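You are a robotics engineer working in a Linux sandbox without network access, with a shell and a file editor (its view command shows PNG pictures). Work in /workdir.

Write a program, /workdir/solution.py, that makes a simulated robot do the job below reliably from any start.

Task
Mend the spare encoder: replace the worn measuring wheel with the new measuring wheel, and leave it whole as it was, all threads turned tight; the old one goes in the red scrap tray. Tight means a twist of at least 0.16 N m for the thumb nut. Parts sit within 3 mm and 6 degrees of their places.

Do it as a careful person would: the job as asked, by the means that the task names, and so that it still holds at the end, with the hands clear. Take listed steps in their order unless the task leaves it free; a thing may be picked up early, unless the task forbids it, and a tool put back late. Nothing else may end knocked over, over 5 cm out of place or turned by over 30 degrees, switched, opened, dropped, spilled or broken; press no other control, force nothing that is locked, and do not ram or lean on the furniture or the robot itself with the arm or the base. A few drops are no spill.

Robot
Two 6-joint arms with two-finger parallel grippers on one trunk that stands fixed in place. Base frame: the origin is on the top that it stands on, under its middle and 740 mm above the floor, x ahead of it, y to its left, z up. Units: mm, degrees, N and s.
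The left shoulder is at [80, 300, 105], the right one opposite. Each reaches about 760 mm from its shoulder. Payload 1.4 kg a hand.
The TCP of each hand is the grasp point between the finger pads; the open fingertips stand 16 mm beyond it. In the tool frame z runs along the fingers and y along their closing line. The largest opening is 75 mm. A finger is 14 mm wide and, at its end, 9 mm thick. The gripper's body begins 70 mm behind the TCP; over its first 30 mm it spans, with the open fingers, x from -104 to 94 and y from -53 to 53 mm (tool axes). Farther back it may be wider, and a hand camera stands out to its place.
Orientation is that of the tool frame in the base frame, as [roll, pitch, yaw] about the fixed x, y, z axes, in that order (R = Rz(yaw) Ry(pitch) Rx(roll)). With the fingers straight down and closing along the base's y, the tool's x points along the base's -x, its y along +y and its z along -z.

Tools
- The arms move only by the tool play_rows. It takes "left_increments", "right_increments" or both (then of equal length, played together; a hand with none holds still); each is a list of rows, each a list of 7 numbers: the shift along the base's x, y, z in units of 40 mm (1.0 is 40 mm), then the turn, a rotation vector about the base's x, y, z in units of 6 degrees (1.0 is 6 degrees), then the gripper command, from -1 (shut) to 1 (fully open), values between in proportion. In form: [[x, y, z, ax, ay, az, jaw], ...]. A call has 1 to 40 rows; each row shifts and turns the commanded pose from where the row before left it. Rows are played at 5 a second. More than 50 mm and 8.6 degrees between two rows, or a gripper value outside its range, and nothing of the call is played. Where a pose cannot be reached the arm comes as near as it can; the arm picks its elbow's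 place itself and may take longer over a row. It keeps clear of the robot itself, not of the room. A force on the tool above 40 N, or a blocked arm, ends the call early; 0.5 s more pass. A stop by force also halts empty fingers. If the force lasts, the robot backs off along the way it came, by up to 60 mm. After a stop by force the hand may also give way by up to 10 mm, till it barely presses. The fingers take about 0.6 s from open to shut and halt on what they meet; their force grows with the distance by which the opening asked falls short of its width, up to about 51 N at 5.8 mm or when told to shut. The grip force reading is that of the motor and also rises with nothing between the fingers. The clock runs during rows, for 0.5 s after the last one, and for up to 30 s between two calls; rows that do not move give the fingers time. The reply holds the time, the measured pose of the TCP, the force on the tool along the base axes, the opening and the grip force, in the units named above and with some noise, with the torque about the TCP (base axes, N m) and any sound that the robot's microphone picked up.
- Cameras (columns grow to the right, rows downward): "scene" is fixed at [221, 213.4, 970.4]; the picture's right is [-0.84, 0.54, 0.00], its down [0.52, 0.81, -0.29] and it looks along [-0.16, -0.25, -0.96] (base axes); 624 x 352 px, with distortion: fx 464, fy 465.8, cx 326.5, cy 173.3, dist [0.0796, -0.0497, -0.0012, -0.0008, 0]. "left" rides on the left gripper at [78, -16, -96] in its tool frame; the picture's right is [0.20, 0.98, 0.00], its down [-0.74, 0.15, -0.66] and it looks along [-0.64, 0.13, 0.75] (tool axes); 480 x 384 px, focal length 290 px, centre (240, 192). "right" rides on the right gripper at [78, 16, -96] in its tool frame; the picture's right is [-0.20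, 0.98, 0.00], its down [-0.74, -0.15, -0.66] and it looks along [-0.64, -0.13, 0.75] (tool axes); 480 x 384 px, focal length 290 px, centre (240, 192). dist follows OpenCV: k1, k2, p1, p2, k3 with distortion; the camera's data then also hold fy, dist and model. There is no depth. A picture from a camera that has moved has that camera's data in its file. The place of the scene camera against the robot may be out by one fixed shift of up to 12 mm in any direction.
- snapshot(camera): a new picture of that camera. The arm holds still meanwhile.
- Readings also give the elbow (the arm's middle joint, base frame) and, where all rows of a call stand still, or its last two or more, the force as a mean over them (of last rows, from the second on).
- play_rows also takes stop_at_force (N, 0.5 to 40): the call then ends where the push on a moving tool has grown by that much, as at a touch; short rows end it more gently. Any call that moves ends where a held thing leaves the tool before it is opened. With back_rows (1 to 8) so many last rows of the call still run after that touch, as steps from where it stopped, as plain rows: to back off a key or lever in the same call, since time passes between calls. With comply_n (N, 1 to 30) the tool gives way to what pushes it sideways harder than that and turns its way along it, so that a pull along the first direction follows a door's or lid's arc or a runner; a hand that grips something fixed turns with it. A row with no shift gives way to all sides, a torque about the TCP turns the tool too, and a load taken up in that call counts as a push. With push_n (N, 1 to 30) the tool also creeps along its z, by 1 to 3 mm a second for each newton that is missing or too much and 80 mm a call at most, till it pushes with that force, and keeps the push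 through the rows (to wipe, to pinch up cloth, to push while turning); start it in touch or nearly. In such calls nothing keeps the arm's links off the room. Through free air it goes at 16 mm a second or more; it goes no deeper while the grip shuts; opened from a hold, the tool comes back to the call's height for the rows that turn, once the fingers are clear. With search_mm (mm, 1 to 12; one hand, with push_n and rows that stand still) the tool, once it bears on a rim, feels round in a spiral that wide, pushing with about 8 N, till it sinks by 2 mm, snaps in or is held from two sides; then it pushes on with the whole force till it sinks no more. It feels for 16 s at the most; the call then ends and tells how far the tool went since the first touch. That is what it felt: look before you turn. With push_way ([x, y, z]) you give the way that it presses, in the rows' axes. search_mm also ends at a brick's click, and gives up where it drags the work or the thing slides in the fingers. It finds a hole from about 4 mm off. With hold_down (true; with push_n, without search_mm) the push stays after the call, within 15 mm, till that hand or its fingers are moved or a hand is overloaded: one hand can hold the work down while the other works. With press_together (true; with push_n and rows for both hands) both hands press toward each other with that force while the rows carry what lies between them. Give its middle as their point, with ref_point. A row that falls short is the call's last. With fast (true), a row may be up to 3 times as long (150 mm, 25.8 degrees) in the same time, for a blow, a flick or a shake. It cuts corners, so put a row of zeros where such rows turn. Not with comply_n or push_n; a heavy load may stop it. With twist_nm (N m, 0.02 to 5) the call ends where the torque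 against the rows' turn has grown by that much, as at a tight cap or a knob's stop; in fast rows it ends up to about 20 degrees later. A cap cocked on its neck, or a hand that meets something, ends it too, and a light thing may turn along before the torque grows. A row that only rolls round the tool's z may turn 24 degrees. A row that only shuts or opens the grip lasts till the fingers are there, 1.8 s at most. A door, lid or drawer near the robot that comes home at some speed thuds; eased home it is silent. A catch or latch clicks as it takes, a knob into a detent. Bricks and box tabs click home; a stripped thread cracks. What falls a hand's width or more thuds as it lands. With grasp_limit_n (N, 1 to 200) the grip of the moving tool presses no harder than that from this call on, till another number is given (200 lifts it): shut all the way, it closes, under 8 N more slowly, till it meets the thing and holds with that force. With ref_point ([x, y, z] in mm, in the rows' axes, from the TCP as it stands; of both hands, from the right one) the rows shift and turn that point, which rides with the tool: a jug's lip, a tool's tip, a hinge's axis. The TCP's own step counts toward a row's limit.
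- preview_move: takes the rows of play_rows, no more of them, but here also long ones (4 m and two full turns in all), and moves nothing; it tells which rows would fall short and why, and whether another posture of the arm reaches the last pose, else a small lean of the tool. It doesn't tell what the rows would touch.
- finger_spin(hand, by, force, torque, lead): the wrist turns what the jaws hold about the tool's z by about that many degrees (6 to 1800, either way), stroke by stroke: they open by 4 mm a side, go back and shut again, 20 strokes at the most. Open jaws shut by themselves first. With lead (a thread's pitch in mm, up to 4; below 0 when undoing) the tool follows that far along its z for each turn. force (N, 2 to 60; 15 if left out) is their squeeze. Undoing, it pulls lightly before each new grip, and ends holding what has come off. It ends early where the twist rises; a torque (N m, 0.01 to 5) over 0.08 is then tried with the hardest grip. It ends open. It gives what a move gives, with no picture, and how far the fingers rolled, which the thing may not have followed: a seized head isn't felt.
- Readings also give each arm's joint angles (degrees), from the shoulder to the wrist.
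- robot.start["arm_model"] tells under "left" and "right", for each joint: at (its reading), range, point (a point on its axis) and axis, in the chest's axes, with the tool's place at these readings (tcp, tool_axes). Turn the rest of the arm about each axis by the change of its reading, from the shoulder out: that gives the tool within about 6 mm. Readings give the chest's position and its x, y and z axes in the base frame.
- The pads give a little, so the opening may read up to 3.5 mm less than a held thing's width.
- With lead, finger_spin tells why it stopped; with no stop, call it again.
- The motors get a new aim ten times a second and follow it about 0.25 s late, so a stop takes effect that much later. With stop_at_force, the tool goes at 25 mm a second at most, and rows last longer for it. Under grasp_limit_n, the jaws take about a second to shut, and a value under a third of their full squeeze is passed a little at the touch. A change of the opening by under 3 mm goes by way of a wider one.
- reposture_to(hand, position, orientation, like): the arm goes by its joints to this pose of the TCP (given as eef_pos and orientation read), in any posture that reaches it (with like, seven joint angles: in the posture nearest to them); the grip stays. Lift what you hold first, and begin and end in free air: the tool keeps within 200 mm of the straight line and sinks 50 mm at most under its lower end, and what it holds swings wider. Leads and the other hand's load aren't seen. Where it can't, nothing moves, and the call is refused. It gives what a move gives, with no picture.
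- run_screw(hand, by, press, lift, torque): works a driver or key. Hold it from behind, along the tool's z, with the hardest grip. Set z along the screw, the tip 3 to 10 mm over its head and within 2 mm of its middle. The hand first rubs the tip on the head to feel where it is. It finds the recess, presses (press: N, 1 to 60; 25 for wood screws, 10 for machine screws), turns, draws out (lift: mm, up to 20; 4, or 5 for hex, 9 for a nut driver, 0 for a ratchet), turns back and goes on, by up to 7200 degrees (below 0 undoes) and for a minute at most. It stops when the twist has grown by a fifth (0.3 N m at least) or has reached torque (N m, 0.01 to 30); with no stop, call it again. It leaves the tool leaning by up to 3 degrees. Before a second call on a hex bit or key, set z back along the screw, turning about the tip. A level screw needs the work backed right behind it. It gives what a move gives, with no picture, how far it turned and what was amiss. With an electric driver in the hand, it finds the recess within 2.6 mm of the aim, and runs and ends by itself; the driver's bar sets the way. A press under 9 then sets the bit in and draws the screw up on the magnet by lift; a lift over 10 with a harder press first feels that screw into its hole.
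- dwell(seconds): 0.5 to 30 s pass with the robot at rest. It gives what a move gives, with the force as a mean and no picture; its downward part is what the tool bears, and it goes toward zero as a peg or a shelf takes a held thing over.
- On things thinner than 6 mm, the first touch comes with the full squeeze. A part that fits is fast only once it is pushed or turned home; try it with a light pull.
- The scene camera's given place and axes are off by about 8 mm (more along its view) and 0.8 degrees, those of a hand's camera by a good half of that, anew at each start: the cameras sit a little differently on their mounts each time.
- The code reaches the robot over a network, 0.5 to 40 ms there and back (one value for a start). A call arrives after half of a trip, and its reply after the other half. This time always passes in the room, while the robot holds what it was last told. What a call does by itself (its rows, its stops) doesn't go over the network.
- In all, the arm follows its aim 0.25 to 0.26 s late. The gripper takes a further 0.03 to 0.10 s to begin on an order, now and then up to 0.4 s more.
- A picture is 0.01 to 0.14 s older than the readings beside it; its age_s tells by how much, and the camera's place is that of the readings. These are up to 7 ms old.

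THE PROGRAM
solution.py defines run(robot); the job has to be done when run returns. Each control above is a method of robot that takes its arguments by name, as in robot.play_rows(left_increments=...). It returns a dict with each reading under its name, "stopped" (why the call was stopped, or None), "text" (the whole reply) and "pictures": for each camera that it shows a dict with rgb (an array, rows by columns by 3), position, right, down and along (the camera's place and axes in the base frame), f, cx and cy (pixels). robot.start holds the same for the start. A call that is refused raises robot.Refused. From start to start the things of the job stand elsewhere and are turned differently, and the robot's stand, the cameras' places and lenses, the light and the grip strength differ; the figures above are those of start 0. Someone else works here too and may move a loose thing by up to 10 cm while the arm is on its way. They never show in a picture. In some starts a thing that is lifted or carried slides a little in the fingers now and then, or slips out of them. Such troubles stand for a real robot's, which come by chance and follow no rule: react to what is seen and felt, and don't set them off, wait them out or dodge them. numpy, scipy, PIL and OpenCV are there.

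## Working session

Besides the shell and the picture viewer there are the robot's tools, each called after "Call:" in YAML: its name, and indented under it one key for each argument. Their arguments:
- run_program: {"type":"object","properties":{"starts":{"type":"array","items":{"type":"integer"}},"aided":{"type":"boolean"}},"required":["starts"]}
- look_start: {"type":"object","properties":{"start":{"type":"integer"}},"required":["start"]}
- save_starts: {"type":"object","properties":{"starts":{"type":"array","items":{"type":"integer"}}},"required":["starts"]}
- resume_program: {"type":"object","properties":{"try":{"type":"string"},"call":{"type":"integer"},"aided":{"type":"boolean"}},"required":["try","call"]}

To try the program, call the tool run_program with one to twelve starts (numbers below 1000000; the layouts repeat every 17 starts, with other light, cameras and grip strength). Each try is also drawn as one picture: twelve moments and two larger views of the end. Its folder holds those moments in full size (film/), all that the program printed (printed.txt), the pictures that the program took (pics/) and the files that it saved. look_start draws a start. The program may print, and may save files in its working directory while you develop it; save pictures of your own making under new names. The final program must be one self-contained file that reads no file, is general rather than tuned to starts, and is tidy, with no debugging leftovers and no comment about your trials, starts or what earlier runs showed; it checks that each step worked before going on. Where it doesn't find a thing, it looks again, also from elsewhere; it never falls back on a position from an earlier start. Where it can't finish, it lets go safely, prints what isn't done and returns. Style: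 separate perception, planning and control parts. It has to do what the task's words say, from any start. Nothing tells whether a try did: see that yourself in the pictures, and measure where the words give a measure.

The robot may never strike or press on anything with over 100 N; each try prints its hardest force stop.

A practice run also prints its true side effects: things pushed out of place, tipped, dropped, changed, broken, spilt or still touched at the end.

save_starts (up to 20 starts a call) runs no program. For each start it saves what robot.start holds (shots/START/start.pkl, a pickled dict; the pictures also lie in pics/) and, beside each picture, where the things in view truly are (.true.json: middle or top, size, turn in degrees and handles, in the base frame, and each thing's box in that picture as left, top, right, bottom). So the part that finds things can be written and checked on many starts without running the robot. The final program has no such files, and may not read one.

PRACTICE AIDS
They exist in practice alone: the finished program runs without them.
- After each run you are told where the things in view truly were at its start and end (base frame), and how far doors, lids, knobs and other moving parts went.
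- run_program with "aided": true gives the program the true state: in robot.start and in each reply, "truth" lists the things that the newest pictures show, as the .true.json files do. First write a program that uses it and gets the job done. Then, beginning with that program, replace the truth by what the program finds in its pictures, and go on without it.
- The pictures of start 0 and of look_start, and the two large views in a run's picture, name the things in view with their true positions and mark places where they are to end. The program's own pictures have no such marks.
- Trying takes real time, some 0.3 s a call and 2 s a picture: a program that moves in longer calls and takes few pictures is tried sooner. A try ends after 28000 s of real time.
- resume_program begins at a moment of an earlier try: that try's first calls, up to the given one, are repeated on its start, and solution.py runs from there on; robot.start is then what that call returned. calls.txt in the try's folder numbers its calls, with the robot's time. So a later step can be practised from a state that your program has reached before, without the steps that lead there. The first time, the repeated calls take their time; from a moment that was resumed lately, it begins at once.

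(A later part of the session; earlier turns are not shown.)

```bash
cd /workdir && ls && ls src dev runs && wc -l src/* && cat src/a_geometry.py src/b_edges.py
```

```text
__pycache__
dev
pics
runs
shots
solution.py
src
start0
dev:
X0.pkl
X1.pkl
__pycache__
ba.py
ba2.py
ba3.py
build.sh
fing.pkl
fing.py
kin.py
lib.py
load.py
m.py
m0.png
m1.png
m2.png
mont.py
t1.py
t2.py
t3.py
t4.py
t5.py
t6.py
tail.py
v.png
vis.py
z.py

runs:
002_start0
003_start0
004_start0
005_start0
005_start3
005_start7
007_start0
008_start0
009_start0
010_start0
011_start0
012_start0

src:
a_geometry.py
b_edges.py
c_models.py
f_control.py
z_job.py
   95 src/a_geometry.py
  195 src/b_edges.py
   86 src/c_models.py
  134 src/f_control.py
   38 src/z_job.py
  548 total
"""Replace the measuring wheel of the spare encoder.

The arms' readings are only roughly true, so every close move is aimed by the hand's own camera:
models of the fingers, the encoder and the loose parts are fitted to the edges in its pictures.

Parts: geometry, perception, planning, control, the job.  Units: mm, degrees, N, N m.
"""
from dataclasses import dataclass

import cv2
import numpy as np
from scipy.ndimage import map_coordinates
from scipy.spatial.transform import Rotation


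class Trouble(Exception):
    """A step did not work and cannot be put right."""


# =====================================================================================
# Geometry: poses are 4 x 4 matrices
# =====================================================================================

def pose(position=(0, 0, 0), turn=(0, 0, 0)):
    """Pose from a position and a rotation vector."""
    matrix = np.eye(4)
    matrix[:3, :3] = Rotation.from_rotvec(np.asarray(turn, float), degrees=True).as_matrix()
    matrix[:3, 3] = position
    return matrix


def pose_from_axes(position, x, y, z):
    matrix = pose(position)
    matrix[:3, :3] = Rotation.from_matrix(np.array([x, y, z], float).T).as_matrix()
    return matrix


def inverse(matrix):
    return np.linalg.inv(matrix)


def carry(matrix, points):
    return np.asarray(points, float) @ matrix[:3, :3].T + matrix[:3, 3]


def place_of(matrix):
    return matrix[:3, 3].copy()


def difference(start, end):
    """Shift and rotation vector, both in the outer axes, that lead from one pose to another."""
    turn = Rotation.from_matrix(end[:3, :3] @ start[:3, :3].T).as_rotvec(degrees=True)
    return np.r_[end[:3, 3] - start[:3, 3], turn]


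def nudged(matrix, shift=(0, 0, 0), turn=(0, 0, 0), pivot=None):
    """The pose turned about a pivot (its own origin by default) and shifted, in the outer axes."""
    pivot = place_of(matrix) if pivot is None else np.asarray(pivot, float)
    return pose(pivot + shift, turn) @ pose(-pivot) @ matrix


def raised(matrix, height):
    return nudged(matrix, (0, 0, height))


def tool_pose(position, heading, lean=0.0):
    """Fingers down, the camera looking towards the heading; a lean swings the tips that way."""
    return pose(position, (0, 0, heading)) @ pose(turn=(0, 180 - lean, 0))


def bearing(vector):
    return float(np.degrees(np.arctan2(vector[1], vector[0])))


def direction(angle):
    angle = np.radians(angle)
    return np.stack([np.cos(angle), np.sin(angle), np.zeros_like(angle)], -1)


def heading_of(tool):
    return wrapped(bearing(tool[:3, 1]) - 90)


def tilt_of(matrix):
    return float(np.degrees(np.arccos(np.clip(matrix[2, 2], -1, 1))))


def wrapped(angle, period=360.0):
    return (angle + period / 2) % period - period / 2


def length(vector):
    return float(np.linalg.norm(vector))


# =====================================================================================
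# Perception: pictures, and fitting a model's edges to them
# =====================================================================================

class Picture:
    """An undistorted picture with the channels in which edges are sought."""

    def __init__(self, data):
        self.focal = np.array([data["f"], data.get("fy", data["f"])], float)
        self.centre = np.array([data["cx"], data["cy"]], float) - 0.5
        self.stated_pose = pose_from_axes(data["position"], data["right"], data["down"], data["along"])
        rgb = np.ascontiguousarray(data["rgb"], np.uint8)
        if data.get("dist") is not None:
            lens = np.diag([*self.focal, 1.0])
            lens[:2, 2] = self.centre
            rgb = cv2.undistort(rgb, lens, np.asarray(data["dist"], float))
        self.rgb = rgb.astype(np.float32)
        self.size = np.array(rgb.shape[1::-1])
        grey = self.rgb.mean(2)
        red, green, blue = np.log(self.rgb + 8).transpose(2, 0, 1)
        self.channels = {"light": 2.5 * grey / np.percentile(grey, 75), "blue": 2 * (blue - red),
                         "gold": 1.5 * (green - blue), "red": red - green}
        self.covered = np.zeros(grey.shape, bool)

    def project(self, points):
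        """Pixels of points given in the camera's frame."""
        return points[..., :2] / np.maximum(points[..., 2:], 1.0) * self.focal + self.centre

    def shows(self, pixels):
        inside = ((pixels > 3) & (pixels < self.size - 4)).all(-1)
        column, row = np.moveaxis(np.clip(pixels, 0, self.size - 1).astype(int), -1, 0)
        return inside & ~self.covered[row, column]

    def cover(self, points, margin=4):
        """Mark as hidden the convex outline of points given in the camera's frame."""
        mask = np.zeros(self.covered.shape, np.uint8)
        hull = cv2.convexHull(np.clip(self.project(points), -2000, 2000).round().astype(np.int32))
        cv2.fillConvexPoly(mask, hull, 1)
        cv2.polylines(mask, [hull], True, 1, 2 * margin)
        self.covered |= mask > 0

    def sample(self, channel, pixels):
        return map_coordinates(self.channels[channel], [pixels[..., 1], pixels[..., 0]], order=1, mode="nearest")


@dataclass
class Edge:
    """Points on a model's edge.  The channel rises (sign 1), falls (-1) or just changes (0) outwards."""
    points: np.ndarray
    along: np.ndarray
    outward: np.ndarray
    channel: str
    sign: int

    def only(self, keep):
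        return Edge(self.points[keep], self.along[keep], self.outward[keep], self.channel, self.sign)

    def in_picture(self, picture, in_camera):
        """The points' pixels and the edge's outward normals there."""
        pixels, ahead, outside = (picture.project(carry(in_camera, self.points + 0.1 * step))
                                  for step in (0, self.along, self.outward))
        normals = (ahead - pixels)[:, ::-1] * [1, -1]
        normals /= np.linalg.norm(normals, axis=1, keepdims=True) + 1e-12
        return pixels, normals * np.sign(((outside - pixels) * normals).sum(1, keepdims=True))


def line_edge(start, end, outward, count, channel, sign, trim=0.1):
    start, end = np.asarray(start, float), np.asarray(end, float)
    points = start + np.linspace(trim, 1 - trim, count)[:, None] * (end - start)
    along = np.tile((end - start) / length(end - start), (count, 1))
    return Edge(points, along, np.tile(np.asarray(outward, float), (count, 1)), channel, sign)


def ring_edge(eye, radius, height, side, channel, sign, count=48, middle=(0, 0)):
    """A level circle: its "near" or "far" half as seen from the eye, or "all" of it."""
    angles = np.arange(count) * 360 / count
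    outward = direction(angles)
    edge = Edge(outward * radius + [*middle, height], direction(angles + 90), outward, channel, sign)
    facing = outward[:, :2] @ (eye[:2] - middle) - radius
    return edge.only({"near": facing > 0, "far": facing <= 0, "all": np.ones(count, bool)}[side])


def behind_cylinders(points, eye, cylinders, margin=1.5):
    """Which points are hidden by upright cylinders (radius, foot, top) on the z axis, their own apart."""
    sight = eye - points
    closest = -(points[:, :2] * sight[:, :2]).sum(1) / (sight[:, :2] ** 2).sum(1)
    spread = np.linalg.norm(points[:, :2], axis=1)
    hidden = np.zeros(len(points), bool)
    for radius, foot, top in cylinders:
        enter, leave = np.maximum((foot - points[:, 2]) / sight[:, 2], 0), (top - points[:, 2]) / sight[:, 2]
        nearest = points[:, :2] + np.clip(closest, enter, np.maximum(leave, enter))[:, None] * sight[:, :2]
        own = (points[:, 2] > top - 1) | ((spread < radius + margin) & (points[:, 2] > foot - 1))
        hidden |= ~own & (np.linalg.norm(nearest, axis=1) < radius + margin)
    return hidden


def cylinder_points(radius, foot, top):
    ring = direction(np.arange(0, 360, 15.0)) * radius
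    return np.vstack([ring + [0, 0, foot], ring + [0, 0, top]])


def strongest_steps(picture, edge, pixels, normals, reach):
    """Along each normal: the offset and the strength of the best step of the edge's kind."""
    offsets = np.arange(-reach - 1.5, reach + 1.51, 0.5)
    line = pixels[:, None] + offsets[:, None] * normals[:, None]
    sideways = (normals[:, ::-1] * [1, -1])[:, None]
    profile = np.mean([picture.sample(edge.channel, line + k * sideways) for k in (-1, 0, 1)], 0)
    slope = (profile[:, 4:] + profile[:, 3:-1] - profile[:, 1:-3] - profile[:, :-4]) / 2
    slope = slope * edge.sign if edge.sign else np.abs(slope)
    before, here, after, offsets = slope[:, :-2], slope[:, 1:-1], slope[:, 2:], offsets[3:-3]
    merit = here * (here >= before) * (here >= after) * np.exp(-0.5 * (offsets / reach) ** 2)
    best = np.arange(len(pixels)), merit.argmax(1)
    bend = np.minimum(before[best] - 2 * here[best] + after[best], -1e-6)
    return offsets[best[1]] + 0.25 * (before[best] - after[best]) / bend, np.where(merit[best] > 0, here[best], 0)


@dataclass
class Fit:
    """A fitted pose, the share of the visible model points that lie on an edge, and their number."""
    pose: np.ndarray
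    share: float
    support: int


def visible_edges(picture, model, in_camera):
    """(edge, pixels, normals) for what the picture can show of a model."""
    found = []
    for edge in model(place_of(inverse(in_camera))):
        pixels, normals = edge.in_picture(picture, in_camera)
        keep = picture.shows(pixels)
        if keep.any():
            found.append((edge.only(keep), pixels[keep], normals[keep]))
    return found


def fit_model(picture, camera, model, start, doubt, reaches=(8, 5, 3, 2, 1.5), expected=None, pivot=None):
    """Pose of a model (a function from the eye's place to edges) that lays it on the picture's edges.

    All poses share one frame.  The doubt says, for each shift and each turn about the pivot,
    how far the model may be from where it is expected.
    """
    expected = start if expected is None else expected
    pivot = place_of(expected) if pivot is None else pivot
    to_camera, stiffness = inverse(camera), 1 / np.asarray(doubt, float) ** 2
    state = difference(pose(pivot), start @ inverse(expected) @ pose(pivot))

    def placed(change):
        return nudged(expected, change[:3], change[3:], pivot)

    misses, shown = np.zeros(0), 0
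    for reach in reaches:
        matches, shown = [np.zeros((0, 7))], 0
        for edge, pixels, normals in visible_edges(picture, model, to_camera @ placed(state)):
            offsets, strengths = strongest_steps(picture, edge, pixels, normals, reach)
            matches.append(np.c_[edge.points, pixels + normals * offsets[:, None], normals][strengths > 0.08])
            shown += len(pixels)
        points, targets, normals = np.split(np.vstack(matches), [3, 5], axis=1)

        def gaps(change):
            return ((picture.project(carry(to_camera @ placed(change), points)) - targets) * normals).sum(1)

        misses = gaps(state)
        slopes = np.stack([(gaps(state + 0.01 * step) - misses) / 0.01 for step in np.eye(6)], 1)
        scale, step = reach / 4, np.zeros(6)
        for _ in range(6):
            weights = 1 / (scale ** 2 + (misses + slopes @ step) ** 2) / 2
            normal_matrix = slopes.T @ (slopes * weights[:, None]) + np.diag(stiffness)
            step = -np.linalg.solve(normal_matrix, slopes.T @ (weights * misses) + stiffness * state)
        state = state + step
        misses = gaps(state)
    support = int((np.abs(misses) < 0.7).sum())
    return Fit(placed(state), support / max(shown, 1), support)


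def swing_onto_edges(picture, camera, model, start, span, blur=2.5):
    """The model swung about the camera, by up to span pixels, to where its edges answer best."""
    shifts = np.stack(np.meshgrid(*[np.arange(-span, span + 1, 2)] * 2), -1).reshape(-1, 1, 2)
    score = -2e-4 * (shifts[:, 0] ** 2).sum(1) / span
    seen = visible_edges(picture, model, inverse(camera) @ start)
    if not seen:
        return start
    for edge, pixels, normals in seen:
        smooth = cv2.GaussianBlur(picture.channels[edge.channel], (0, 0), blur)
        column, row = np.moveaxis(np.clip(pixels + shifts, 0, picture.size - 1).round().astype(int), -1, 0)
        down, right = np.gradient(smooth)
        slope = right[row, column] * normals[:, 0] + down[row, column] * normals[:, 1]
        slope = slope * edge.sign if edge.sign else np.abs(slope) / 2
        score = score + (np.tanh(slope / 0.08) * picture.shows(pixels + shifts)).sum(1)
    middle = np.vstack([pixels for _, pixels, _ in seen]).mean(0)
    old, new = (camera[:3, :3] @ np.r_[(pixel - picture.centre) / picture.focal, 1]
                for pixel in (middle, middle + shifts[score.argmax(), 0]))
    turn = np.degrees(np.cross(old, new) / length(old) / length(new))
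    return nudged(start, turn=turn, pivot=place_of(camera))
```

```bash
cd /workdir && cat src/c_models.py src/f_control.py src/z_job.py dev/tail.py dev/load.py dev/build.sh
```

```text
# =====================================================================================
# Perception: the shapes of the fingers, the encoder and its parts
# =====================================================================================

# A finger's outline as its camera sees it, in tool axes, y counted outwards from its pad.
FINGER_OUTLINE = np.array([[-57.3, 2.7, -44.7], [-7.6, -0.37, 12.06], [5.2, 0.22, 15.83],
                           [6.7, 2.58, 15.14], [6.75, 7.46, -12.42], [6.9, 20.3, -43.4]])
FINGER_REACH = 16.0
PLATE_HALF, PLATE_TOP = (48.0, 60.0), 8.0
ENCODER_BODY = [(37.0, 8.0, 21.5), (29.0, 21.5, 60.0), (12.0, 60.0, 66.0), (7.0, 66.0, 90.0), (4.0, 90.0, 110.0)]
STUD_TOP = 110.0


def designed_mount(side):
    """The hand camera's pose in the tool frame, as designed."""
    k = 1 if side == "left" else -1
    return pose_from_axes((78.25, -16.2 * k, -96.0), (0.2032 * k, 0.9791, 0.001),
                          (-0.7385, 0.153 * k, -0.6566), (-0.643, 0.1335 * k, 0.7543))


def finger_outlines(opening):
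    return [FINGER_OUTLINE * [1, side, 1] + [0, side * opening / 2, 0] for side in (-1, 1)]


def finger_model(opening):
    edges = []
    for side, corners in zip((-1, 1), finger_outlines(opening)):
        outwards = [(0, -side, 0), (0, -side, 0), (0, 0, 1), (0, side, 0), (0, side, 0)]
        edges += [line_edge(corners[k], corners[k + 1], outwards[k], count, "light", 1, 0.3 if k == 2 else 0.15)
                  for k, count in enumerate((14, 5, 3, 7, 10))]
    return lambda eye: edges


def cover_fingers(picture, mount, opening):
    for corners in finger_outlines(opening):
        root = corners[[0, 5]] + [0, 0, -25]
        picture.cover(carry(inverse(mount), corners[:5]))
        picture.cover(carry(inverse(mount), np.vstack([corners[[0, 4, 5]], root])))
    picture.covered[int(0.83 * picture.size[1]):] = True


def encoder_edges(eye):
    edges = []
    for axis, sign in ((0, 1), (0, -1), (1, 1), (1, -1)):
        outward, along = np.eye(3)[axis] * sign, np.eye(3)[1 - axis] * PLATE_HALF[1 - axis]
        near = eye[axis] * sign > PLATE_HALF[axis]
        middle = outward * (PLATE_HALF[axis] + (0 if near else 0.3)) + [0, 0, 0 if near else PLATE_TOP]
        edges.append(line_edge(middle - along, middle + along, outward, 24, "blue", -1, 0.05))
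    edges.append(ring_edge(eye, 37.3, 21.5, "far", "blue", 1))
    edges.append(ring_edge(eye, 36.8, PLATE_TOP, "near", "blue", 1))
    return edges


def encoder_model(stage):
    solids = list(ENCODER_BODY)
    if stage >= 1: solids += [(32, 66, 76), (12, 76, 90)]
    if stage >= 2: solids += [(15, 90, 100)]
    if stage >= 3: solids += [(10, 100, 108), (17, 108, 121)]

    def model(eye):
        edges = encoder_edges(eye)
        if stage >= 1: edges.append(ring_edge(eye, 31, 76, "far", "light", 0))
        if stage == 3: edges.append(ring_edge(eye, 15.85, 121, "far", "light", 1, 36))
        return [edge.only(~behind_cylinders(edge.points, eye, solids)) for edge in edges]
    return model


def find_mount(picture, side, opening):
    """The hand camera's true pose in the tool frame, from where it sees the open fingers."""
    camera, model = designed_mount(side), finger_model(opening)
    picture.covered[int(0.83 * picture.size[1]):] = True
    fits = []
    for depth in (-10, 0, 10):
        start = swing_onto_edges(picture, camera, model, pose(camera[:3, 2] * depth), 24)
        fits.append(fit_model(picture, camera, model, start, (5, 3, 5, 0.35, 0.35, 0.35), (12, 8, 5, 3, 2, 1.5),
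                              np.eye(4), place_of(camera)))
    best = max(fits, key=lambda fit: fit.support)
    return Fit(inverse(best.pose) @ camera, best.share, best.support)


def find_encoder(picture, camera, expected, stage, span=60):
    model = encoder_model(stage)
    start = swing_onto_edges(picture, camera, model, expected, span)
    return fit_model(picture, camera, model, start, (12, 12, 12, 3, 3, 4), (14, 10, 6, 4, 2.5, 1.5, 1.5), expected, place_of(camera))


# =====================================================================================
# Control: one hand, moved in the true frame
# =====================================================================================

FULL_OPENING = 75.0
SHUT = 0.0
ROW_SHIFT, ROW_TURN, MOST_ROWS = 40.0, 6.0, 40


def between(start, end, shift_step, turn_step):
    """Evenly spaced poses after start, up to end."""
    change = difference(start, end)
    count = max(1, int(np.ceil(max(length(change[:3]) / shift_step, length(change[3:]) / turn_step))))
    return [nudged(start, change[:3] * k / count, change[3:] * k / count) for k in range(1, count + 1)]


class Hand:
    """An arm with its gripper and camera.  The error is how far the tool truly lies from its reading."""

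    def __init__(self, robot, side):
        self.robot, self.side, self.reply = robot, side, robot.start
        self.foot = np.array(robot.start["arm_model"][side]["point"][0], float) * [1, 1, 0]
        self.rest = self.command = self.reading
        self.asked_opening = FULL_OPENING
        self.error, self.error_bearing = np.zeros(6), 0.0
        self.mount = designed_mount(side)

    def read(self, name):
        return self.reply[f"{self.side}_{name}"]

    @property
    def reading(self):
        turn = Rotation.from_euler("xyz", self.read("orientation"), degrees=True).as_rotvec(degrees=True)
        return pose(self.read("eef_pos"), turn)

    @property
    def opening(self):
        return self.read("grip_width")

    @property
    def tool(self):
        return self._corrected(self.reading, 1)

    @property
    def camera(self):
        return self.tool @ self.mount

    @property
    def aim(self):
        """The commanded pose in the true frame."""
        return self._corrected(self.command, 1)

    def _corrected(self, tool, sign):
        """The error added or taken off; its tilt swings round with the arm."""
        swing = pose(turn=(0, 0, bearing(place_of(tool) - self.foot) - self.error_bearing))
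        return nudged(tool, sign * self.error[:3], sign * carry(swing, self.error[3:]))

    def learn(self, true_tool):
        self.error = difference(self.reading, true_tool)
        self.error_bearing = bearing(place_of(self.reading) - self.foot)

    def look(self):
        picture = Picture(self.robot.snapshot(camera=self.side)["pictures"][self.side])
        cover_fingers(picture, self.mount, self.opening)
        return picture

    def _rows(self, steps):
        rows, last = [], self.command
        for target, opening in steps:
            command = self._corrected(target, -1)
            change = difference(last, command) / ([ROW_SHIFT] * 3 + [ROW_TURN] * 3)
            rows.append([*change.tolist(), float(np.clip(2 * opening / FULL_OPENING - 1, -1, 1))])
            last = command
        return {f"{self.side}_increments": rows}, last

    def play(self, steps, **options):
        """Play (true pose, opening) rows; returns why the call was cut short, or None."""
        for first in range(0, len(steps), MOST_ROWS):
            batch = steps[first:first + MOST_ROWS]
            rows, self.command = self._rows(batch)
            self.asked_opening = batch[-1][1]
            self.reply = self.robot.play_rows(**rows, **options)
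            hitch = self.reply["stopped"] or ("out of reach" if "out of reach" in self.reply["text"] else None)
            if hitch:
                self.command = self.reading
                return hitch
        return None

    def _steps(self, targets, speed):
        steps, last = [], self.aim
        for target in targets:
            steps += [(step, self.asked_opening) for step in between(last, target, speed / 5, 6.0)]
            last = target
        return steps

    def reaches(self, *targets):
        """Whether the arm can pass through these poses."""
        rows, _ = self._rows([(target, self.asked_opening) for target in targets])
        return "short" not in self.robot.preview_move(**rows)["text"]

    def move(self, *targets, speed=120.0, **options):
        return self.play(self._steps(targets, speed), **options)

    def grip(self, opening, **options):
        return self.play([(self.aim, opening)] * 2, **options)

    def settle(self, target, within=0.8, degrees=0.7, tries=8, height=None):
        """Lead the command on until friction has let the tool come to the target."""
        for _ in range(tries):
            miss = difference(self.tool, target)
            if length(miss[:2]) < within and abs(miss[2]) < (height or within) and length(miss[3:]) < degrees:
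                return True
            lead = np.clip(difference(target, self.aim) + 0.8 * miss, [-8] * 3 + [-3] * 3, [8] * 3 + [3] * 3)
            self.move(nudged(target, lead[:3], lead[3:]))
        return False

    def lower(self, lowest, step=4.0):
        """Go straight down, at most to this height; tells whether something stopped the tool."""
        line, stalls = self.tool, 0
        while self.tool[2, 3] > lowest:
            before = self.tool[2, 3]
            miss = difference(self.tool, line) * (0.5 if stalls == 0 else 0)
            self.move(nudged(self.aim, (miss[0], miss[1], -step), miss[3:]))
            pressing = self.tool[2, 3] - self.aim[2, 3] > 2
            stalls = stalls + 1 if pressing and before - self.tool[2, 3] < 0.35 * step else 0
            if stalls == 2:
                return True
        return False

    def relax(self):
        """Take the command back to where the tool is, so that it bears on nothing."""
        self.move(self.tool)


def run(robot):
    L,R=Hand(robot,'left'),Hand(robot,'right'); E=pose((130,30,0))
    for h in (L,R): h.mount=find_mount(Picture(robot.start['pictures'][h.side]),h.side,h.opening).pose
    def fix(h,stage):
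        f=find_encoder(h.look(),h.camera,E,stage); h.learn(E@inverse(f.pose)@h.tool); print('fix',h.error,round(f.share,2),f.support)
    def at(z,hd,x=130,y=30,lean=0): return tool_pose((x,y,z),hd,lean)
    L.move(at(165,-45,200,130,10),at(165,-60,125,55,5)); fix(L,3)
    L.move(at(150,-105)); L.grip(46); fix(L,3)
    z=122; L.move(at(z,-105),speed=50); L.settle(at(z,-105),1.0,1.0,height=2)
    for k in range(26):
        L.grip(SHUT); z0=L.tool[2,3]
        L.play([(at(z+max(0,i-10)*2.2,-105+8*i),SHUT) for i in range(1,16)]+[(at(z+11,15),SHUT)])
        print(k,'rise',round(L.tool[2,3]-z0,1))
        if L.tool[2,3]-z0>3.5: break
        z+=1.25/3
        L.move(at(z,15)); L.grip(46)
        L.play([(at(z,15-8*i),46) for i in range(1,16)])
    L.move(at(148,15),speed=40); L.look()
    def park(x,y,hd,z):
        L.move(at(150,hd,x,y,5),at(z+20,hd,x,y)); L.settle(at(z+18,hd,x,y),2,1,height=5); L.look(); print('touch',L.lower(z-20),L.tool[:3,3]); L.relax()
        L.grip(L.opening+16); L.look(); L.move(raised(L.tool,30),speed=60); L.look(); L.move(at(80,hd,x+25,y-25)); L.look(); L.move(at(150,hd,x,y,5))
    park(260,110,-45,22)
    L.move(at(145,-30)); fix(L,2); L.move(at(125,-30)); fix(L,2); L.move(at(108,-30),speed=50); L.settle(at(108,-30)); L.grip(SHUT); L.look()
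    L.move(at(140,-30),speed=30); L.look()
    park(280,190,-30,18)
    L.move(at(145,-30)); fix(L,1); L.move(at(145,-30,165,10)); fix(L,1)
    L.move(at(160,-45,200,130,10),L.rest)
    R.move(at(160,50,200,-110,15),at(160,40,120,5,10)); fix(R,1); R.grip(45); R.move(at(135,20)); fix(R,1)
    R.move(at(95,20),speed=50); R.settle(at(95,20)); fix(R,1); R.grip(SHUT); R.look()
    R.move(at(125,20),speed=20); R.look(); R.move(at(148,20),speed=30); R.look(); R.move(at(148,20,170,45,5)); R.look()
    R.move(at(148,35,245,-165,5),at(55,35,245,-165)); R.look(); print('touch',R.lower(15),R.tool[:3,3]); R.relax(); R.grip(45); R.move(raised(R.tool,50)); R.look()
    R.move(at(150,35,245,-165,5))
    for t in (at(140,20),at(120,0,165,30),at(130,78,130,20,20),at(110,78,135,-40,45),at(160,50,200,-110,15)):
        R.move(t); fix(R,0)
    R.move(R.rest)
    L.move(at(160,-45,200,130,10))
    for t in (at(145,-30),at(135,-30,165,10),at(120,0),at(120,-75),at(130,-75,130,40,20),at(160,-45,200,130,10)):
        L.move(t); fix(L,0)


# ---------------- development only ----------------
import pickle as _pickle, time as _time
np.set_printoptions(precision=1, suppress=True, linewidth=170)
class _Rec:
    def __init__(s, robot):
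        s.r = robot; s.start = robot.start; s.log = [('start', {}, robot.start)]; s.Refused = robot.Refused; s.out = open('trace.txt', 'w')
    def __getattr__(s, n):
        f = getattr(s.r, n)
        def g(**k):
            import sys
            o = f(**k); s.log.append((n, k, o)); names = []; fr = sys._getframe(1)
            while fr and fr.f_code.co_name != 'run': names.append(fr.f_code.co_name); fr = fr.f_back
            line = f"{len(s.log)-1} {'<'.join(x for x in names if x not in ('play', 'move', '_job'))[:48]} "
            if 'left_eef_pos' in o:
                h = 'right' if 'right_increments' in k or k.get('hand') == 'right' else 'left'
                rows = k.get(h + '_increments'); d = np.sum(rows, 0)[:6] * [40, 40, 40, 6, 6, 6] if rows else ''
                line += f"t{o['t']} {h[0]} d{d} p{o[h+'_eef_pos']} o{o[h+'_orientation']} F{o[h+'_wrist_force']} Mz{o[h+'_moment'][2]} w{o[h+'_grip_width']} g{o[h+'_grasp_force']} "
                line += ' | '.join(l for l in o['text'].split('\n') if not l.startswith(('left_', 'right_', 'chest', 't:', 'left joints', 'right joints')))
            elif n == 'snapshot':
                t = o.get('truth') or []; t = t['things'] if isinstance(t, dict) else t
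                line += k['camera'] + ' ' + '; '.join(f"{x['name'][:5]} {[int(v) for v in x['centre']]} y{x['yaw']:.0f} t{x['tilt']}" for x in t if 'centre' in x and 'tray' not in x['name'])
            else: line += o['text'][:200]
            print(line, file=s.out, flush=True)
            return o
        return g
_job = run
def run(robot):
    import builtins
    rec = _Rec(robot); t0 = _time.time(); plain = builtins.print
    def both(*a, **k):
        plain(*a, **k)
        if 'file' not in k: plain('##', *a, file=rec.out, flush=True)
    globals()['print'] = both
    try: _job(rec)
    finally:
        _pickle.dump(rec.log, open('log.pkl', 'wb')); print('real time', round(_time.time() - t0))
import glob,sys,types,pickle
src=''.join(open(f).read() for f in sorted(glob.glob('/workdir/src/[a-y]_*.py')))
exec(compile(src,'all','exec'))
np.set_printoptions(precision=2,suppress=True,linewidth=170)
def shots(path):
    L=pickle.load(open(path,'rb')); out=[]; last=None
    for n,k,o in L:
        if 'left_eef_pos' in o: last=o
        if n=='snapshot': out.append((k['camera'],last,o['pictures'][k['camera']],o.get('truth')))
    return L[0][2],out
def reading(r,h):
    m=pose(r[h+'_eef_pos']); m[:3,:3]=Rotation.from_euler('xyz',r[h+'_orientation'],degrees=True).as_matrix(); return m
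def draw(pic,cam,items,box=None,k=2.5,S=None,gamma=0.7):
    """items: [(model,pose)]"""
    im=(255*(pic.rgb/255)**gamma).astype(np.uint8)
    cx,cy,h=box or (240,192,240); S=S or int(2*h*k); k=S/(2*h); o=np.array([cx-h,cy-h])
    im=cv2.warpAffine(im,np.array([[k,0,-o[0]*k],[0,k,-o[1]*k]]),(S,S),flags=cv2.INTER_CUBIC)
    for (m,p),col in zip(items,[(0,255,0),(255,0,255),(0,255,255)]):
        for e,px,n in visible_edges(pic,m,inverse(cam)@p):
            for q in px: cv2.circle(im,tuple(((q-o)*k*8).round().astype(int)),6,col,-1,cv2.LINE_AA,3)
    return im
def save(tiles,cols,path='/workdir/dev/v.png'):
    while len(tiles)%cols: tiles.append(tiles[0]*0)
    cv2.imwrite(path,np.vstack([np.hstack(tiles[i:i+cols]) for i in range(0,len(tiles),cols)])[:,:,::-1])
#!/bin/bash
# build.sh [final]
cd /workdir; cat src/[a-z]_*.py > solution.py; [ "$1" = final ] || cat dev/tail.py >> solution.py; python3 -m py_compile solution.py && wc -l solution.py
```

```bash
cd /workdir && ls runs/012_start0 runs/012_start0/pics | head -120; grep -n "look\|##" runs/012_start0/trace.txt | cut -c1-220; cat dev/m.py dev/z.py
```

```text
runs/012_start0:
calls.txt
film
film.png
log.pkl
pics
printed.txt
solution.py
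trace.txt

runs/012_start0/pics:
000_left.json
000_left.png
000_right.json
000_right.png
000_scene.json
000_scene.png
002_left.json
002_left.png
006_left.json
006_left.png
129_left.json
129_left.png
131_left.json
131_left.png
144_left.json
144_left.png
146_left.json
146_left.png
148_left.json
148_left.png
151_left.json
151_left.png
153_left.json
153_left.png
165_left.json
165_left.png
167_left.json
167_left.png
169_left.json
169_left.png
181_left.json
181_left.png
183_left.json
183_left.png
185_left.json
185_left.png
188_left.json
188_left.png
191_left.json
191_left.png
194_right.json
194_right.png
197_right.json
197_right.png
208_right.json
208_right.png
210_right.json
210_right.png
212_right.json
212_right.png
214_right.json
214_right.png
216_right.json
216_right.png
218_right.json
218_right.png
232_right.json
232_right.png
235_right.json
235_right.png
237_right.json
237_right.png
240_right.json
240_right.png
242_right.json
242_right.png
244_right.json
244_right.png
248_left.json
248_left.png
250_left.json
250_left.png
252_left.json
252_left.png
255_left.json
255_left.png
257_left.json
257_left.png
259_left.json
259_left.png
2:2 look<fix left new m [151, 184, 12] y-57 t0; clamp [130, 30, 95] y-90 t0; thumb [130, 30, 111] y-90 t0; worn  [130, 30, 78] y-90 t0
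3:## fix [-1.6  2.2 -0.   0.2 -1.2 -0.5] 0.96 108
6:5 look<fix left new m [151, 184, 12] y-57 t0; clamp [130, 30, 95] y-90 t0; thumb [130, 30, 111] y-90 t0; worn  [130, 30, 78] y-90 t0
7:## fix [ 0.9  0.4 -0.7  0.4 -0.7 -0.4] 0.91 95
12:## 0 rise 1.1
18:## 1 rise 0.9
24:## 2 rise 0.9
30:## 3 rise 1.0
36:## 4 rise 0.7
42:## 5 rise 0.6
48:## 6 rise 0.6
54:## 7 rise 0.8
60:## 8 rise 0.8
66:## 9 rise 1.0
72:## 10 rise 1.0
78:## 11 rise 0.8
84:## 12 rise 0.9
90:## 13 rise 1.1
96:## 14 rise 0.8
102:## 15 rise 0.7
108:## 16 rise 1.1
114:## 17 rise 1.1
120:## 18 rise 10.2
122:101 look left new m [151, 184, 12] y-57 t0; clamp [130, 30, 95] y-90 t0; thumb [127, 30, 131] y27 t2; worn  [130, 30, 78] y-90 t0
124:103 look<park left new m [151, 184, 12] y-57 t0; thumb [259, 111, 38] y-32 t1; worn  [130, 30, 78] y-90 t0
134:## touch True [260.9 110.2  16.1]
137:115 look<park left new m [151, 184, 12] y-57 t0; thumb [259, 112, 11] y-32 t0; worn  [130, 30, 78] y-90 t0
139:117 look<park left new m [151, 184, 12] y-57 t0; thumb [259, 112, 11] y-32 t0; worn  [130, 30, 78] y-90 t0
141:119 look<park left new m [151, 184, 12] y-57 t0; thumb [259, 112, 11] y-32 t0; worn  [130, 30, 78] y-90 t0
144:122 look<fix left new m [151, 184, 12] y-57 t0; clamp [130, 30, 95] y-90 t0; thumb [259, 112, 11] y-32 t0; worn  [130, 30, 78] y-90 t0
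145:## fix [-0.9  0.9 -0.8  0.3 -1.3 -0.6] 0.94 98
147:124 look<fix left new m [151, 184, 12] y-57 t0; clamp [130, 30, 95] y-90 t0; thumb [259, 112, 11] y-32 t0; worn  [130, 30, 78] y-90 t0
148:## fix [-2.1  1.  -0.8  0.6 -1.5 -0.8] 0.95 96
159:135 look left new m [151, 184, 12] y-57 t0; clamp [130, 30, 95] y-99 t0; thumb [259, 112, 11] y-32 t0; worn  [130, 30, 78] y-90 t0
161:137 look left new m [151, 184, 12] y-57 t0; clamp [129, 31, 122] y-99 t0; thumb [259, 112, 11] y-32 t0; worn  [130, 30, 78] y-90 t0
163:139 look<park left new m [151, 184, 12] y-57 t0; clamp [281, 191, 32] y-99 t2; thumb [259, 112, 11] y-32 t0; worn  [130, 30, 78] y-90 t0
172:## touch True [281.9 190.2  15. ]
175:150 look<park left new m [151, 184, 12] y-57 t0; clamp [281, 190, 5] y-98 t0; thumb [259, 112, 11] y-32 t0; worn  [130, 30, 78] y-90 t0
177:152 look<park left new m [151, 184, 12] y-57 t0; clamp [281, 190, 5] y-98 t0; thumb [259, 112, 11] y-32 t0; worn  [130, 30, 78] y-90 t0
179:154 look<park left new m [151, 184, 12] y-57 t0; clamp [281, 190, 5] y-98 t0; thumb [259, 112, 11] y-32 t0; worn  [130, 30, 78] y-90 t0
182:157 look<fix left new m [151, 184, 12] y-57 t0; clamp [281, 190, 5] y-98 t0; thumb [259, 112, 11] y-32 t0; worn  [130, 30, 78] y-90 t0
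183:## fix [ 4.1 -2.7  0.5  1.7  0.7 -0.6] 0.76 87
185:159 look<fix left new m [151, 184, 12] y-57 t0; clamp [281, 190, 5] y-98 t0; thumb [259, 112, 11] y-32 t0; worn  [130, 30, 78] y-90 t0
186:## fix [ 3.9 -3.  -0.7  1.5  1.5 -1. ] 0.64 49
189:162 look<fix right new m [151, 184, 12] y-57 t0; clamp [281, 190, 5] y-98 t0; thumb [259, 112, 11] y-32 t0; worn  [130, 30, 78] y-90 t0
190:## fix [-3.6  9.2  2.1  1.1  2.1 -2.1] 0.66 67
193:165 look<fix right new m [151, 184, 12] y-57 t0; clamp [281, 190, 5] y-98 t0; thumb [259, 112, 11] y-32 t0; worn  [130, 30, 78] y-90 t0
194:## fix [-2.   8.5 -0.4  1.6  2.4 -3.8] 0.71 85
204:175 look<fix right new m [151, 184, 12] y-57 t0; clamp [281, 190, 5] y-98 t0; thumb [259, 112, 11] y-32 t0; worn  [130, 30, 78] y-90 t1
205:## fix [-8.3  8.6 -2.1  1.5 -1.2 -3.7] 0.89 100
207:177 look right new m [151, 184, 12] y-57 t0; clamp [281, 190, 5] y-98 t0; thumb [259, 112, 11] y-32 t0; worn  [130, 30, 78] y-89 t1
209:179 look right new m [151, 184, 12] y-57 t0; clamp [281, 190, 5] y-98 t0; thumb [259, 112, 11] y-32 t0; worn  [133, 30, 105] y-88 t2
211:181 look right new m [151, 184, 12] y-57 t0; clamp [281, 190, 5] y-98 t0; thumb [259, 112, 11] y-32 t0; worn  [133, 31, 129] y-88 t2
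213:183 look right new m [151, 184, 12] y-57 t0; clamp [281, 190, 5] y-98 t0; thumb [259, 112, 11] y-32 t0; worn  [171, 45, 131] y-89 t2
215:185 look right new m [151, 184, 12] y-57 t0; clamp [281, 190, 5] y-98 t0; thumb [259, 112, 11] y-32 t0; worn  [255, -166, 43] y-74 t2
225:## touch True [ 246.3 -164.9   30.5]
229:198 look right new m [151, 184, 12] y-57 t0; clamp [281, 190, 5] y-98 t0; thumb [259, 112, 11] y-32 t0; worn  [255, -166, 16] y-72 t0
232:201 look<fix right new m [151, 184, 12] y-57 t0; clamp [281, 190, 5] y-98 t0; thumb [259, 112, 11] y-32 t0; worn  [255, -166, 16] y-72 t0
233:## fix [-8.5  9.  -1.9  1.7 -2.1 -3.5] 1.0 94
235:203 look<fix right new m [151, 184, 12] y-57 t0; clamp [281, 190, 5] y-98 t0; thumb [259, 112, 11] y-32 t0; worn  [255, -166, 16] y-72 t0
236:## fix [-5.4  9.8 -1.1  0.8 -1.5 -3.3] 0.93 54
238:205 look<fix right new m [151, 184, 12] y-57 t0; clamp [281, 190, 5] y-98 t0; thumb [259, 112, 11] y-32 t0; worn  [255, -166, 16] y-72 t0
239:## fix [-11.3   3.4   0.2   2.2  -1.2  -3.4] 0.96 54
241:207 look<fix right new m [151, 184, 12] y-57 t0; clamp [281, 190, 5] y-98 t0; thumb [259, 112, 11] y-32 t0; worn  [255, -166, 16] y-72 t0
242:## fix [-11.2   0.2   4.2   2.1   0.1  -2. ] 0.95 61
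244:209 look<fix right new m [151, 184, 12] y-57 t0; clamp [281, 190, 5] y-98 t0; thumb [259, 112, 11] y-32 t0; worn  [255, -166, 16] y-72 t0
245:## fix [-8.8  2.3  3.4  2.3 -1.5 -2.9] 0.89 57
249:213 look<fix left new m [151, 184, 12] y-57 t0; clamp [281, 190, 5] y-98 t0; thumb [259, 112, 11] y-32 t0; worn  [255, -166, 16] y-72 t0
250:## fix [-1.   0.4 -0.6  0.7 -1.4 -0.7] 0.97 88
252:215 look<fix left new m [151, 184, 12] y-57 t0; clamp [281, 190, 5] y-98 t0; thumb [259, 112, 11] y-32 t0; worn  [255, -166, 16] y-72 t0
253:## fix [-2.2 -0.3 -0.7  0.5 -1.7 -0.8] 1.0 50
255:217 look<fix left new m [151, 184, 12] y-57 t0; clamp [281, 190, 5] y-98 t0; thumb [259, 112, 11] y-32 t0; worn  [255, -166, 16] y-72 t0
256:## fix [-1.   1.  -1.1  0.8 -1.5 -0.7] 0.99 93
258:219 look<fix left new m [151, 184, 12] y-57 t0; clamp [281, 190, 5] y-98 t0; thumb [259, 112, 11] y-32 t0; worn  [255, -166, 16] y-72 t0
259:## fix [-1.7  2.7 -1.7 -0.1 -2.  -0.5] 0.95 81
261:221 look<fix left new m [151, 184, 12] y-57 t0; clamp [281, 190, 5] y-98 t0; thumb [259, 112, 11] y-32 t0; worn  [255, -166, 16] y-72 t0
262:## fix [-4.8  5.5 -2.7 -0.9 -2.8 -1.1] 0.98 46
264:223 look<fix left new m [151, 184, 12] y-57 t0; clamp [281, 190, 5] y-98 t0; thumb [259, 112, 11] y-32 t0; worn  [255, -166, 16] y-72 t0
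265:## fix [-6.2  2.9  5.2  0.7 -2.1 -0.6] 0.85 39
266:## real time 336
#!/usr/bin/env python3
# montage: m.py out cols scale files...
import sys, cv2, numpy as np, os
out,cols,sc=sys.argv[1],int(sys.argv[2]),float(sys.argv[3])
ims=[]
for f in sys.argv[4:]:
    im=cv2.imread(f); im=cv2.resize(im,None,fx=sc,fy=sc,interpolation=cv2.INTER_CUBIC if sc>1 else cv2.INTER_AREA)
    cv2.putText(im,os.path.basename(f)[:-4],(3,14),0,0.5,(0,0,255),1); ims.append(im)
H=max(i.shape[0] for i in ims); W=max(i.shape[1] for i in ims)
rows=(len(ims)+cols-1)//cols
M=np.zeros((H*rows,W*cols,3),np.uint8)
for k,i in enumerate(ims): M[(k//cols)*H:(k//cols)*H+i.shape[0],(k%cols)*W:(k%cols)*W+i.shape[1]]=i
cv2.imwrite(out,M)
#!/usr/bin/env python3
# zoom montage: z.py out cols size  file:cx,cy,half[,r] ...
import sys, cv2, numpy as np, os
out,cols,S=sys.argv[1],int(sys.argv[2]),int(sys.argv[3])
ims=[]
for a in sys.argv[4:]:
    f,c=a.split(':'); v=c.split(','); cx,cy,h=map(float,v[:3])
    im=cv2.imread(f); k=S/(2*h)
    M=np.array([[k,0,-(cx-h)*k],[0,k,-(cy-h)*k]])
    im=cv2.warpAffine(im,M,(S,S),flags=cv2.INTER_CUBIC)
    if len(v)>3 and 'r' in v[3]: im=im[::-1,::-1].copy()
    if len(v)>3 and 'g' in v[3]: im=(255*(im/255.)**0.55).astype(np.uint8)
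    cv2.putText(im,os.path.basename(f)[:-4],(3,14),0,0.5,(0,0,255),1); ims.append(im)
rows=(len(ims)+cols-1)//cols
M=np.zeros((S*rows,S*cols,3),np.uint8)
for k,i in enumerate(ims): M[(k//cols)*S:(k//cols+1)*S,(k%cols)*S:(k%cols+1)*S]=i
cv2.imwrite(out,M)
```

```bash
cd /workdir/runs/012_start0/pics && python3 ../../../dev/m.py /workdir/dev/m0.png 4 0.9 129_left.png 131_left.png 144_left.png 146_left.png 148_left.png 165_left.png 167_left.png 169_left.png 181_left.png 185_left.png 188_left.png 191_left.png && python3 ../../../dev/m.py /workdir/dev/m1.png 4 0.9 194_right.png 197_right.png 208_right.png 212_right.png 214_right.png 216_right.png 218_right.png 232_right.png 235_right.png 237_right.png 240_right.png 242_right.png
```

```text
(no output)
```

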